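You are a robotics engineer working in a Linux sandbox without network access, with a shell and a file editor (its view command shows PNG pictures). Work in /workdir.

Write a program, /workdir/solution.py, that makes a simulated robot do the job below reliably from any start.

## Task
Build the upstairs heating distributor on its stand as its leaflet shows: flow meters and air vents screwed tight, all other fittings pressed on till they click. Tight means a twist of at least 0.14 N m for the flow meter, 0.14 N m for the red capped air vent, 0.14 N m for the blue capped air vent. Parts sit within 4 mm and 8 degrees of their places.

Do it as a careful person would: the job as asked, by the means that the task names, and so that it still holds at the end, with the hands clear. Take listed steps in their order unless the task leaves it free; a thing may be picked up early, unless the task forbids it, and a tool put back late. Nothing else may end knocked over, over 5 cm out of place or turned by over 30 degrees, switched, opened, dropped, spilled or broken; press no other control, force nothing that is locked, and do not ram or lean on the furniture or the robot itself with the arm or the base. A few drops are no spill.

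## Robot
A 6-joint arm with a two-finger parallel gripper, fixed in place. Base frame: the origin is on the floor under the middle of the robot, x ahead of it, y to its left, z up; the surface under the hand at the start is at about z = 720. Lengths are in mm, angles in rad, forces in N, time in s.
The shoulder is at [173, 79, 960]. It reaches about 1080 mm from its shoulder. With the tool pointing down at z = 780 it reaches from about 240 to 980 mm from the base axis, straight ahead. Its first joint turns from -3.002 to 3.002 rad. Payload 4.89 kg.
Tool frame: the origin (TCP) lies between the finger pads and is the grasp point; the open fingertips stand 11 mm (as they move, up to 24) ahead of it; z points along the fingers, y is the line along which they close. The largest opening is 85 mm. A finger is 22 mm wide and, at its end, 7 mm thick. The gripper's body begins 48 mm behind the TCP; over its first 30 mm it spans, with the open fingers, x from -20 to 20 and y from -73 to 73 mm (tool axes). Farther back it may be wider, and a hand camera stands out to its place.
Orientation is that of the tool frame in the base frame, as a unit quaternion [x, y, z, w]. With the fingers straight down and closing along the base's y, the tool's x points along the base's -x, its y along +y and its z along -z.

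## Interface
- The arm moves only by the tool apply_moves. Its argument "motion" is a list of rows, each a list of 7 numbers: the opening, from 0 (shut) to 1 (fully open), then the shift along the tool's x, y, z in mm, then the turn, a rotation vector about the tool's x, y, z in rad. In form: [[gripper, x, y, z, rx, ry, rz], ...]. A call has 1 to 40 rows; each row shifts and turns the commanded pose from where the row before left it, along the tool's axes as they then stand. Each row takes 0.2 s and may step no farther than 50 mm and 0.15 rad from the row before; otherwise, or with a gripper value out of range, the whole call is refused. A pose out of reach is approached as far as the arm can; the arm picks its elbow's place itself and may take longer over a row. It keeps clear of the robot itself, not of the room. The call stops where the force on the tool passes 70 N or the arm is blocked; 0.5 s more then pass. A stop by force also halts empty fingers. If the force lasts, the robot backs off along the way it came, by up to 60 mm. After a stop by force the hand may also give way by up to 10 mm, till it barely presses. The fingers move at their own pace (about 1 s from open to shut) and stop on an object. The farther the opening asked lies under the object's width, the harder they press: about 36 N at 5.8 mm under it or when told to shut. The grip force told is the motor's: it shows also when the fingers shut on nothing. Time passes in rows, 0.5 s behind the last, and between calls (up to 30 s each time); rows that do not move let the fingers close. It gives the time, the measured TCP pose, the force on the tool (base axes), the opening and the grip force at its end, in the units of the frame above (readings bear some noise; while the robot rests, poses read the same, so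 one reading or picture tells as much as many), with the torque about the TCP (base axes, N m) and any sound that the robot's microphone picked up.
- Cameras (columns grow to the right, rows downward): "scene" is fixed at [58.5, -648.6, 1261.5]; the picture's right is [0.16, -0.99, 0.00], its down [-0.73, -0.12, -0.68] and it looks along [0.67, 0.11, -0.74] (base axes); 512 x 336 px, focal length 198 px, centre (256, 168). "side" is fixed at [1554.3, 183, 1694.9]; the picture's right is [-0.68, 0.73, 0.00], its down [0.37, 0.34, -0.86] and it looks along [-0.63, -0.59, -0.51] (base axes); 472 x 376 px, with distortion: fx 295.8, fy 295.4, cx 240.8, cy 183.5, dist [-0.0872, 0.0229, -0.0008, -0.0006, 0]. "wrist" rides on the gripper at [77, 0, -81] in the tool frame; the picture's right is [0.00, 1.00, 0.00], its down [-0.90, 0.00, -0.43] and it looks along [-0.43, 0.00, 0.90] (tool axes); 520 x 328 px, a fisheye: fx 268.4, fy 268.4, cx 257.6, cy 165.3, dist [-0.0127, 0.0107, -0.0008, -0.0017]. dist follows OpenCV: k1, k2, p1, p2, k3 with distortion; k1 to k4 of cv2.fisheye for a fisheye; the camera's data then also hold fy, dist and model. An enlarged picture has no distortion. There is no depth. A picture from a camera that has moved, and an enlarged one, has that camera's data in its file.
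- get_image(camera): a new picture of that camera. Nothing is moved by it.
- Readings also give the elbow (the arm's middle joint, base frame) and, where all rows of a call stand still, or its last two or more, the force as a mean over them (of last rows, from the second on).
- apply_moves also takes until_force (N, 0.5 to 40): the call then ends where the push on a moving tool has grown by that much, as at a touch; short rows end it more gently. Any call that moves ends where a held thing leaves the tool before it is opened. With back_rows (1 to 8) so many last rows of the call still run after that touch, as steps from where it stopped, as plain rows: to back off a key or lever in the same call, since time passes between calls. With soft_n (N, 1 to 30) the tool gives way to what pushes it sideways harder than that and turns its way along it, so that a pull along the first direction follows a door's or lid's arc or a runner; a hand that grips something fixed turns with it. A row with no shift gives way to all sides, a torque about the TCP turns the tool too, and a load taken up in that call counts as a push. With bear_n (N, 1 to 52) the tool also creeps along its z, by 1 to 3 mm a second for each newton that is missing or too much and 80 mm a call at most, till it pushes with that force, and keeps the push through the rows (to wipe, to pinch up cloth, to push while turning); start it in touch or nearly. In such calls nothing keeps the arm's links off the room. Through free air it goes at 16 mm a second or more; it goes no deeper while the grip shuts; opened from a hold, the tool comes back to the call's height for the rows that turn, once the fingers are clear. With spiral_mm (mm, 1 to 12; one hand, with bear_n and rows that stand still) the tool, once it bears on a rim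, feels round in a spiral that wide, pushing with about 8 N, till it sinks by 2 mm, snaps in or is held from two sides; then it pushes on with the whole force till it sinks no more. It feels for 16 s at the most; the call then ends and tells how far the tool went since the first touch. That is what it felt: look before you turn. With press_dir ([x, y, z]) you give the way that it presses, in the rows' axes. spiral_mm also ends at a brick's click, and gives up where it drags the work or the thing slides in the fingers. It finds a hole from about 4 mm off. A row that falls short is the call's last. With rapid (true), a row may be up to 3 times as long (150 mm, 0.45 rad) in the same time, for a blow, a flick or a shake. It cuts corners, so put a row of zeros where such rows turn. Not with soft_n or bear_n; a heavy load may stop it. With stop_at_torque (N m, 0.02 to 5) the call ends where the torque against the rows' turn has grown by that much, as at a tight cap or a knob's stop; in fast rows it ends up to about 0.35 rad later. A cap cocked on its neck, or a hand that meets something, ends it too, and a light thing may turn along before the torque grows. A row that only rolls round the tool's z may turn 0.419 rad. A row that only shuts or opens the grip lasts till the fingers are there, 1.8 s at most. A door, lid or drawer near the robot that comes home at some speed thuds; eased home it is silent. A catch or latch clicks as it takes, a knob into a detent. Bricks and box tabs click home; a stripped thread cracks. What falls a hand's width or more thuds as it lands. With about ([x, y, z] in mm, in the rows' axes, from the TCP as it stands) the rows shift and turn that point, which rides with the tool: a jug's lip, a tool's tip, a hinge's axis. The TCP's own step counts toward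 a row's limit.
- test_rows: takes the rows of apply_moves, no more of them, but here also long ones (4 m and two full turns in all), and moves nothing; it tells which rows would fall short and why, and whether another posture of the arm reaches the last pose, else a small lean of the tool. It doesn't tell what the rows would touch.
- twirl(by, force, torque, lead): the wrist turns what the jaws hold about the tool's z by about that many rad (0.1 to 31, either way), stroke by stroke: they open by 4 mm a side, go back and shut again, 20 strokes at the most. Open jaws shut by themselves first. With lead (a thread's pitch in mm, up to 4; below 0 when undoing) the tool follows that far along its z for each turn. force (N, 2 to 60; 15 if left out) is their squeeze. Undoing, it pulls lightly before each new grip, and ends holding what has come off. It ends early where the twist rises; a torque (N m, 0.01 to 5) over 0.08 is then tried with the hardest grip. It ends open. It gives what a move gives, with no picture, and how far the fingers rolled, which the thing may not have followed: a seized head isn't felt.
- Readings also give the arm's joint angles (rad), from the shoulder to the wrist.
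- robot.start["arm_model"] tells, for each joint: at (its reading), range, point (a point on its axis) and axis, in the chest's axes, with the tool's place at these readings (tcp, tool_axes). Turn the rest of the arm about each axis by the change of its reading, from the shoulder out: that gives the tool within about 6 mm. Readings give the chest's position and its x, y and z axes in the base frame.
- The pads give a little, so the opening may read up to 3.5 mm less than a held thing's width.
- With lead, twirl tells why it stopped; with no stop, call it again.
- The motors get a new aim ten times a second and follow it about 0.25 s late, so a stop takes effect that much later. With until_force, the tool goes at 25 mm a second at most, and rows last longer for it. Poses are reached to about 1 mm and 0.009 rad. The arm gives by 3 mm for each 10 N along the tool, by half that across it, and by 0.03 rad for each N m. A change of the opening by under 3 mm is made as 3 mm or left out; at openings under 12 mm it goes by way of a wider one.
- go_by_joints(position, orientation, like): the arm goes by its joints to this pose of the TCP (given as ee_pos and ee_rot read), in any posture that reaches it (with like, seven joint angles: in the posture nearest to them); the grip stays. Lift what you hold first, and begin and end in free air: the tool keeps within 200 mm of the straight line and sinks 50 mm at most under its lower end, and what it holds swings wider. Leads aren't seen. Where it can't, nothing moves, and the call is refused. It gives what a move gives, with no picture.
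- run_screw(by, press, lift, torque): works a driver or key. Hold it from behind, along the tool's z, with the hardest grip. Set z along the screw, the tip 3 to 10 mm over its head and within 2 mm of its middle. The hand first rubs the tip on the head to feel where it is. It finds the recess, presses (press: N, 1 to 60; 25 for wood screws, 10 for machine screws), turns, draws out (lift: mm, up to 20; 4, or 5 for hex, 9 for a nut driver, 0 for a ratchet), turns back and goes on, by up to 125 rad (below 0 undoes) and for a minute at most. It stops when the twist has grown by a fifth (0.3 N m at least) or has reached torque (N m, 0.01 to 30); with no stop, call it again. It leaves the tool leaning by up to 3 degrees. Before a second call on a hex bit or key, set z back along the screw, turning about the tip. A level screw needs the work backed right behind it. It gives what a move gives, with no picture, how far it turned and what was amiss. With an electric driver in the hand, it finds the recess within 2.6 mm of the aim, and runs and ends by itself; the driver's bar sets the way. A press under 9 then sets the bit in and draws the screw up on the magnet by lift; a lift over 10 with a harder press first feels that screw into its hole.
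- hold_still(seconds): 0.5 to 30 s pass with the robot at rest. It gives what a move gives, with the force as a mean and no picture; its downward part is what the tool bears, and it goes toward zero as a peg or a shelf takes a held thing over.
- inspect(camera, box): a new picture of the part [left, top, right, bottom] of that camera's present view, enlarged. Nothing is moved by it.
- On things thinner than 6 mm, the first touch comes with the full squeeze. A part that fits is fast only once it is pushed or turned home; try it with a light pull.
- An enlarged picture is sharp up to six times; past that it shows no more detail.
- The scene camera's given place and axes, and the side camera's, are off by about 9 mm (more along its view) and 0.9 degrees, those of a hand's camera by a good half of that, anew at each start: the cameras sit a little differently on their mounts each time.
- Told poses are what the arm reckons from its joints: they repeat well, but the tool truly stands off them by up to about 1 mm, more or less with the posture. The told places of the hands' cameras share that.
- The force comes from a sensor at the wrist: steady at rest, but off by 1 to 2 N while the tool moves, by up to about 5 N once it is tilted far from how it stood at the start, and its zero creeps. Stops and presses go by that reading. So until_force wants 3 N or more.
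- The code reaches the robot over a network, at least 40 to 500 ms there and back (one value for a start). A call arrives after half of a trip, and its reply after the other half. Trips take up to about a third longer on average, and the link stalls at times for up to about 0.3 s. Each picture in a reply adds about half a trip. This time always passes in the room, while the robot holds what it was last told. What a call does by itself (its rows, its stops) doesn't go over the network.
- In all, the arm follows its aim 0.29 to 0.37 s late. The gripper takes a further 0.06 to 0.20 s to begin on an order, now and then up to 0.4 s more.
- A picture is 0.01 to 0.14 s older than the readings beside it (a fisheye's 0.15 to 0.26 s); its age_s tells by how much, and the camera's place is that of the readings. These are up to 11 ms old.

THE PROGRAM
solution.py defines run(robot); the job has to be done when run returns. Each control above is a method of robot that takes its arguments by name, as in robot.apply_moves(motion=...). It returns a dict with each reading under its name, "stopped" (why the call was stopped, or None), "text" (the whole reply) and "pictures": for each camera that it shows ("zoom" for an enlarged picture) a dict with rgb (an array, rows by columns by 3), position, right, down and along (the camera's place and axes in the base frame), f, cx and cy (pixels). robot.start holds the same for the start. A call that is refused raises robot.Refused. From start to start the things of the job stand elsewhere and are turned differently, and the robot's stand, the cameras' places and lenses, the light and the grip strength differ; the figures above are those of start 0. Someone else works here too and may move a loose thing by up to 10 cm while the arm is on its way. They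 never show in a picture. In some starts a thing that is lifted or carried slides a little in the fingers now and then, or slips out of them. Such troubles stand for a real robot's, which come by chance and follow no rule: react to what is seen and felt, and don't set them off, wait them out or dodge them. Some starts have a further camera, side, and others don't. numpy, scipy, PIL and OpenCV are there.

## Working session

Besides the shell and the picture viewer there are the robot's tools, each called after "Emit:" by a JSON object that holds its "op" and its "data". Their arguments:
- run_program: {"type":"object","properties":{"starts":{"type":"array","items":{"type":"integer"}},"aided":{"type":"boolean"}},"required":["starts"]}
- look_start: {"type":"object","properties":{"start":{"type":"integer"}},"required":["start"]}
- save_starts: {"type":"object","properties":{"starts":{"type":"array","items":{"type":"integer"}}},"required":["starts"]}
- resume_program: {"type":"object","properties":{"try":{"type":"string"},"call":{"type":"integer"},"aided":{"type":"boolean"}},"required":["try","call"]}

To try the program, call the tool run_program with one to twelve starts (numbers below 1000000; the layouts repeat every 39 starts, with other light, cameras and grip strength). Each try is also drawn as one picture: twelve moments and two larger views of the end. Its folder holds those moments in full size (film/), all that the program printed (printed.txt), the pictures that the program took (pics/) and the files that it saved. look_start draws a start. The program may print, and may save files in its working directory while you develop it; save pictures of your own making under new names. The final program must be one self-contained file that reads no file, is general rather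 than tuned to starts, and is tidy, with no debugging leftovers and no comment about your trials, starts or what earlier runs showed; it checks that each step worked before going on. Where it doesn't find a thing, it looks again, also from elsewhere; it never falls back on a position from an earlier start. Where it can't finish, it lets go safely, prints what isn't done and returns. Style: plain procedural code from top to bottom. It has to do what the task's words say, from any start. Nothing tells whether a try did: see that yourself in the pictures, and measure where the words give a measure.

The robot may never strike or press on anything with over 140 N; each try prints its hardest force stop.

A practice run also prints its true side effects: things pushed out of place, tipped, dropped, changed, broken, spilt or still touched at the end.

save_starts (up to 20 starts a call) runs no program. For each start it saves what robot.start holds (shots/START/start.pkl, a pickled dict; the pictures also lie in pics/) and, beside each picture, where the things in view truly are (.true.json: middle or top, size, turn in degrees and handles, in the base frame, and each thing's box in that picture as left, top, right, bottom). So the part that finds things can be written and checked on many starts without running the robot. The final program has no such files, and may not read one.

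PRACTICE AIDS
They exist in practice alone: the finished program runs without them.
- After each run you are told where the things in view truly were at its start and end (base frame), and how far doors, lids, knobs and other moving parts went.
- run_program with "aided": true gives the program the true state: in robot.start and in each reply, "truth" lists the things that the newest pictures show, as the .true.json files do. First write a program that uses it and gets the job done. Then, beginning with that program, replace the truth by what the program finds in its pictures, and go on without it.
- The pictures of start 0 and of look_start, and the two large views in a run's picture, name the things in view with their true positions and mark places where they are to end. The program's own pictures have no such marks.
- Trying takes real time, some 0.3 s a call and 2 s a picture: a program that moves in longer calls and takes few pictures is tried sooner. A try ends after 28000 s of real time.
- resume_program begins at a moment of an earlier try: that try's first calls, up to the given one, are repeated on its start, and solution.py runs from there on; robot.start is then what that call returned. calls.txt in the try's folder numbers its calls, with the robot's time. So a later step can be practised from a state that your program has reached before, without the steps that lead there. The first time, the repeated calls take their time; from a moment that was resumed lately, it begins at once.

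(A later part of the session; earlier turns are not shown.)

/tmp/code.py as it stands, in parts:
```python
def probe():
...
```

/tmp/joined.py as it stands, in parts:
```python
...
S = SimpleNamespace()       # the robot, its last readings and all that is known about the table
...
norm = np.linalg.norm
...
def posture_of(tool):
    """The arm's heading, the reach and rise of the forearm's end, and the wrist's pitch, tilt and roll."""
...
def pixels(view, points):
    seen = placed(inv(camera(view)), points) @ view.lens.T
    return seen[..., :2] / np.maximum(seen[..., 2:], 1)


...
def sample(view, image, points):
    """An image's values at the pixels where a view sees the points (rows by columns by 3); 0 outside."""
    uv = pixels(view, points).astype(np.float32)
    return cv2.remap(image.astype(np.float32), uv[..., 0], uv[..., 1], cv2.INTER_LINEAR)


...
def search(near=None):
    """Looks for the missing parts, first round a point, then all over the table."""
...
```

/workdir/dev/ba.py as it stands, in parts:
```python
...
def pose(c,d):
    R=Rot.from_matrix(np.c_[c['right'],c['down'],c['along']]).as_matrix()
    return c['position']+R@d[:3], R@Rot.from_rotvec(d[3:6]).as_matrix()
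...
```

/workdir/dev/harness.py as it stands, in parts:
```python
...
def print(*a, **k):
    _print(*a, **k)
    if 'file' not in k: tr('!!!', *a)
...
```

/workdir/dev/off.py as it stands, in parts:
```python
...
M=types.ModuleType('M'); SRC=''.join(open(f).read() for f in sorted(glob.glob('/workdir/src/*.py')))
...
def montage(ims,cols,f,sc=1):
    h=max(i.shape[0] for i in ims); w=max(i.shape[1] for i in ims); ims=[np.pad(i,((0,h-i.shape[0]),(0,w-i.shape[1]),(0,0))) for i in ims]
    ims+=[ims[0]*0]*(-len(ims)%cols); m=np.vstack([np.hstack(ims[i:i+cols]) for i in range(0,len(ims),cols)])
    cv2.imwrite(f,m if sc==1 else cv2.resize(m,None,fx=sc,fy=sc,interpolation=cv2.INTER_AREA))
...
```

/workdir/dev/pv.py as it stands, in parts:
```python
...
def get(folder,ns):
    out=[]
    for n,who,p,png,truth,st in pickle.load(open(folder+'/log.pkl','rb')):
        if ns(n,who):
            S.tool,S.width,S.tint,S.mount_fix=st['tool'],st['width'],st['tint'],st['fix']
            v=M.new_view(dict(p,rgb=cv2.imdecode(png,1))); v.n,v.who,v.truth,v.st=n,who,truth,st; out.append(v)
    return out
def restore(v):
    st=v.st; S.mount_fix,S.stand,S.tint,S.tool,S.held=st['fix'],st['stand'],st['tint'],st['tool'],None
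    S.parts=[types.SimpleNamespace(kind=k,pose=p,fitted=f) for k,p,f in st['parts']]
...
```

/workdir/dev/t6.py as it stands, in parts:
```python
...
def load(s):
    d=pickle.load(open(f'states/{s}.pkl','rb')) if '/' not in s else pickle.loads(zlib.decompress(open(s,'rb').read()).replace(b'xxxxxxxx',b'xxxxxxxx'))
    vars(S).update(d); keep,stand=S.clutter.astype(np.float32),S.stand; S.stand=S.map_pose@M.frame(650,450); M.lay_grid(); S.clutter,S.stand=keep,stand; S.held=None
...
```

Emit:
{"op": "run_program", "data": {"starts": [0], "aided": true}}

```text
start 0: the program ran to its end; ended at 241 s after 605 calls; force stops 0; side effects: none; picture: runs/018_start0/film.png
truly, at the start (base frame, mm): flow bar middle [490.0, -372.0, 750.0], turned -135.0 degrees; return bar middle [445.0, -327.0, 750.0], turned -135.0 degrees; saddle clip middle [963.0, -417.0, 731.0], turned 85.0 degrees; saddle clip middle [695.0, -262.0, 731.0], turned 60.0 degrees; saddle clip middle [807.0, -136.0, 731.0], turned 30.0 degrees; saddle clip middle [656.0, -148.0, 731.0], turned -117.0 degrees; flow meter middle [431.0, -638.0, 733.0], turned 122.0 degrees; flow meter middle [438.0, -840.0, 733.0], turned 52.0 degrees; flow meter middle [258.0, -533.0, 733.0], turned -52.0 degrees; flow meter middle [314.0, -863.0, 733.0], turned -97.0 degrees; red capped air vent middle [334.0, -771.0, 735.0], turned 165.0 degrees; blue capped air vent middle [748.0, -78.0, 735.0], turned -161.0 degrees; valve actuator middle [515.0, -713.0, 740.0], turned 95.0 degrees; valve actuator middle [229.0, -783.0, 740.0], turned -26.0 degrees; valve actuator middle [601.0, -624.0, 740.0], turned 24.0 degrees; valve actuator middle [254.0, -628.0, 740.0], turned -104.0 degrees
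truly, at the end (base frame, mm): flow bar middle [490.0, -372.0, 750.0], turned -135.0 degrees; return bar middle [445.0, -327.0, 750.0], turned -135.0 degrees; saddle clip middle [963.0, -417.0, 731.0], turned 85.0 degrees; saddle clip middle [695.0, -262.0, 731.0], turned 60.0 degrees; saddle clip middle [807.0, -136.0, 731.0], turned 30.0 degrees; saddle clip middle [656.0, -148.0, 731.0], turned -117.0 degrees; flow meter middle [431.0, -638.0, 733.0], turned 122.0 degrees; flow meter middle [438.0, -840.0, 733.0], turned 52.0 degrees; flow meter middle [258.0, -533.0, 733.0], turned -52.0 degrees; flow meter middle [314.0, -863.0, 733.0], turned -97.0 degrees; red capped air vent middle [334.0, -771.0, 735.0], turned 165.0 degrees; blue capped air vent middle [748.0, -78.0, 735.0], turned -161.0 degrees; valve actuator middle [515.0, -713.0, 740.0], turned 95.0 degrees; valve actuator middle [229.0, -783.0, 740.0], turned -26.0 degrees; valve actuator middle [601.0, -624.0, 740.0], turned 24.0 degrees; valve actuator middle [254.0, -628.0, 740.0], turned -104.0 degrees
filled 0 t 184.5 cpu 2 wall 338
```

```bash
cd /workdir && python - <<'E'
import pickle,glob
o=pickle.load(open(glob.glob('runs/018*/probe.pkl')[0],'rb'))
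for x in o[:3]+o[72:74]: print(x[:4],x[4][:500])
E
```

```text
(-1.5, -60, -65, -60) would fall short: row 15, 16, 17, 18, 19, 20, 21, 22, 23, 24 (row 15: the arm would meet the robot's body; short by 15.0 mm and 0.0 rad; no clear posture reaches the last pose from here; it does with the tool turned by [0.14, -0.192, -0.087] rad about the base axes)
(-1.5, -60, -65, -30) would fall short: row 22, 23, 24 (row 22: the arm would meet the robot's body; short by 11.0 mm and 0.0 rad; no clear posture reaches the last pose from here; it does with the tool turned by [-0.175, 0.157, -0.122] rad about the base axes)
(-1.5, -60, -65, 0) would fall short: row 22, 23, 24 (row 22: the arm would meet the robot's body; short by 10.0 mm and 0.0 rad; no clear posture reaches the last pose from here; it does with the tool turned by [0.0, 0.105, -0.244] rad about the base axes)
(-1.5, 100, -20, 0) would fall short: row 24 (row 24: the arm would meet the robot's body; short by 14.0 mm and 0.0 rad; no clear posture reaches the last pose from here; it does with the tool turned by [-0.017, 0.244, -0.087] rad about the base axes)
(-1.5, 100, -20, 30) would fall short: row 24 (row 24: the arm would meet the robot's body; short by 14.0 mm and 0.0 rad; no clear posture reaches the last pose from here; it does with the tool turned by [-0.017, 0.244, -0.087] rad about the base axes)
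```

```bash
cd /workdir && cat > dev/t9.py <<'E'
import sys; sys.path.insert(0,'dev')
from off import *
import re,collections
o=pickle.load(open(glob.glob('runs/018*/probe.pkl')[0],'rb')); D=collections.defaultdict(list); why=collections.Counter()
for h,z,p,t,txt in o:
    m=re.search(r'\(row (\d+): ([^;]*)',txt); r=500-20*(int(m[1])-4) if m else 0; why[m and m[2]]+=1
    D[z,p,t].append(r)
print(why)
for z in (-60,20,100,200,330):
    print('rise',z)
    for p in (-65,-45,-20,0,30,60): print('  p',p,*[D[z,p,t] for t in (-60,-30,0,30,60)])
for P,R in (((224.9,-512.3,780.8),0),): pass
E
python dev/t9.py; python - <<'E'
import sys; sys.path.insert(0,'/workdir/dev')
from pv import *
v=get('/workdir/runs/017_start0',lambda n,w:n==212)[0]; print(M.posture_of(v.tool)*[1,1,1,57.3,57.3,57.3])
E
```

```text
Counter({"the arm would meet the robot's body": 444, None: 156})
rise -60
  p -65 [280, 280, 280, 280] [140, 140, 140, 140] [140, 140, 140, 140] [140, 140, 140, 140] [140, 140, 140, 140]
  p -45 [160, 160, 160, 160] [140, 120, 140, 140] [140, 120, 140, 140] [140, 120, 140, 140] [140, 120, 140, 140]
  p -20 [140, 140, 140, 140] [160, 140, 140, 140] [140, 140, 140, 140] [140, 140, 140, 140] [140, 140, 140, 140]
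  p 0 [140, 120, 140, 140] [200, 120, 140, 140] [140, 120, 140, 140] [140, 140, 140, 140] [140, 140, 140, 140]
  p 30 [200, 180, 140, 140] [260, 140, 160, 200] [140, 120, 160, 140] [140, 140, 140, 140] [140, 140, 140, 140]
  p 60 [300, 280, 200, 220] [320, 260, 220, 240] [320, 180, 220, 220] [140, 140, 140, 140] [160, 140, 140, 140]
rise 20
  p -65 [120, 120, 120, 120] [120, 120, 140, 140] [120, 120, 120, 120] [120, 120, 120, 120] [120, 120, 140, 140]
  p -45 [140, 140, 140, 140] [140, 140, 140, 140] [140, 140, 140, 140] [140, 140, 140, 140] [140, 140, 140, 140]
  p -20 [140, 140, 140, 140] [140, 140, 140, 140] [140, 140, 140, 140] [140, 140, 140, 140] [140, 140, 140, 140]
  p 0 [140, 140, 140, 140] [140, 140, 140, 140] [140, 140, 140, 140] [140, 140, 140, 140] [140, 140, 140, 140]
  p 30 [220, 180, 140, 140] [240, 180, 140, 180] [240, 140, 140, 140] [140, 140, 140, 140] [140, 140, 140, 140]
  p 60 [300, 260, 200, 200] [380, 280, 260, 300] [380, 220, 260, 260] [140, 140, 140, 140] [140, 140, 140, 140]
rise 100
  p -65 [100, 100, 100, 100] [100, 100, 100, 100] [100, 100, 100, 100] [100, 100, 100, 100] [100, 100, 100, 100]
  p -45 [100, 100, 100, 100] [100, 100, 100, 100] [100, 100, 100, 100] [100, 100, 100, 100] [100, 100, 100, 100]
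  p -20 [100, 100, 100, 100] [100, 100, 100, 100] [100, 100, 100, 100] [100, 100, 100, 100] [100, 100, 100, 100]
  p 0 [100, 100, 100, 100] [100, 100, 100, 100] [100, 100, 100, 100] [100, 100, 100, 100] [100, 100, 100, 100]
  p 30 [100, 100, 100, 100] [240, 120, 120, 160] [260, 140, 140, 140] [120, 120, 120, 120] [100, 100, 100, 100]
  p 60 [160, 160, 160, 160] [240, 240, 220, 240] [200, 200, 220, 200] [160, 160, 160, 160] [100, 100, 100, 100]
rise 200
  p -65 [0, 0, 0, 180] [0, 0, 0, 180] [0, 0, 0, 180] [0, 0, 0, 180] [0, 0, 0, 180]
  p -45 [0, 0, 0, 180] [0, 0, 0, 180] [0, 0, 0, 180] [0, 0, 0, 180] [0, 0, 0, 180]
  p -20 [0, 0, 0, 180] [0, 0, 0, 180] [0, 0, 0, 180] [0, 0, 0, 180] [0, 0, 0, 180]
  p 0 [0, 0, 0, 180] [0, 0, 0, 180] [0, 0, 0, 180] [0, 0, 0, 180] [0, 0, 0, 180]
  p 30 [0, 0, 0, 180] [100, 100, 100, 180] [120, 120, 120, 180] [100, 100, 100, 180] [0, 0, 0, 180]
  p 60 [160, 160, 160, 180] [220, 220, 220, 220] [240, 240, 240, 240] [200, 200, 200, 200] [0, 0, 0, 180]
rise 330
  p -65 [0, 0, 0, 240] [0, 0, 0, 240] [0, 0, 0, 240] [0, 0, 0, 240] [0, 0, 0, 240]
  p -45 [0, 0, 0, 240] [0, 0, 0, 240] [0, 0, 0, 240] [0, 0, 0, 240] [0, 0, 0, 240]
  p -20 [0, 0, 0, 240] [0, 0, 0, 240] [0, 0, 0, 240] [0, 0, 0, 240] [0, 0, 0, 240]
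  p 0 [0, 0, 0, 240] [0, 0, 0, 240] [0, 0, 0, 240] [0, 0, 0, 240] [0, 0, 0, 240]
  p 30 [0, 0, 0, 240] [0, 0, 0, 240] [0, 0, 0, 240] [0, 0, 0, 240] [0, 0, 0, 240]
  p 60 [0, 0, 0, 240] [0, 0, 0, 240] [160, 160, 160, 240] [0, 0, 0, 240] [0, 0, 0, 240]
[ -1.76 255.05 -82.82 -44.72  31.05 152.33]
```

```bash
cd /workdir && cat > dev/t8.py <<'E'
import sys; sys.path.insert(0,'dev')
from pv import *
ims=[]
for s,ns in ((2,(603,605)),(4,(584,586,596,598)),(9,(671,732))):
    for v in get(f'runs/017_start{s}',lambda n,w:n in ns):
        restore(v); d=min([p for p in S.parts if 'dial' in p.kind and p.pose is not None and not p.fitted],key=lambda p:np.linalg.norm(M.pixels(v,p.pose[None,:3,3])[0]-260))
        x,y=np.meshgrid(np.linspace(-25,25,300),np.linspace(25,-25,300)); G=np.dstack([x+d.pose[0,3],y+d.pose[1,3],0*x+748])
        ims.append(M.sample(v,v.rgb[...,::-1],G).astype(np.uint8))
montage(ims,4,'view/a.png')
# leaflet close-ups
v=get('runs/017_start2',lambda n,w:n in(71,75)); montage([cv2.resize(cv2.rotate(w.rgb[330:,60:460,::-1],cv2.ROTATE_180),None,fx=2.2,fy=2.2,interpolation=cv2.INTER_CUBIC) for w in v],2,'view/b.png')
E
OMP_NUM_THREADS=1 python dev/t8.py; ls view; ls runs | head -30
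```

```text
a.png
b.png
h90.png
h95.png
m0.png
m12.png
m16.png
m4.png
m8.png
002_start1
004_start6
005_start18
006_start18
007_start18
008_start18
009_start18
010_start18
011_start18
013_start1
013_start13
013_start15
013_start26
013_start36
013_start4
014_start0
014_start1
014_start10
014_start11
014_start2
014_start3
014_start4
014_start5
014_start6
014_start7
014_start8
014_start9
015_start0
015_start3
015_start6
```

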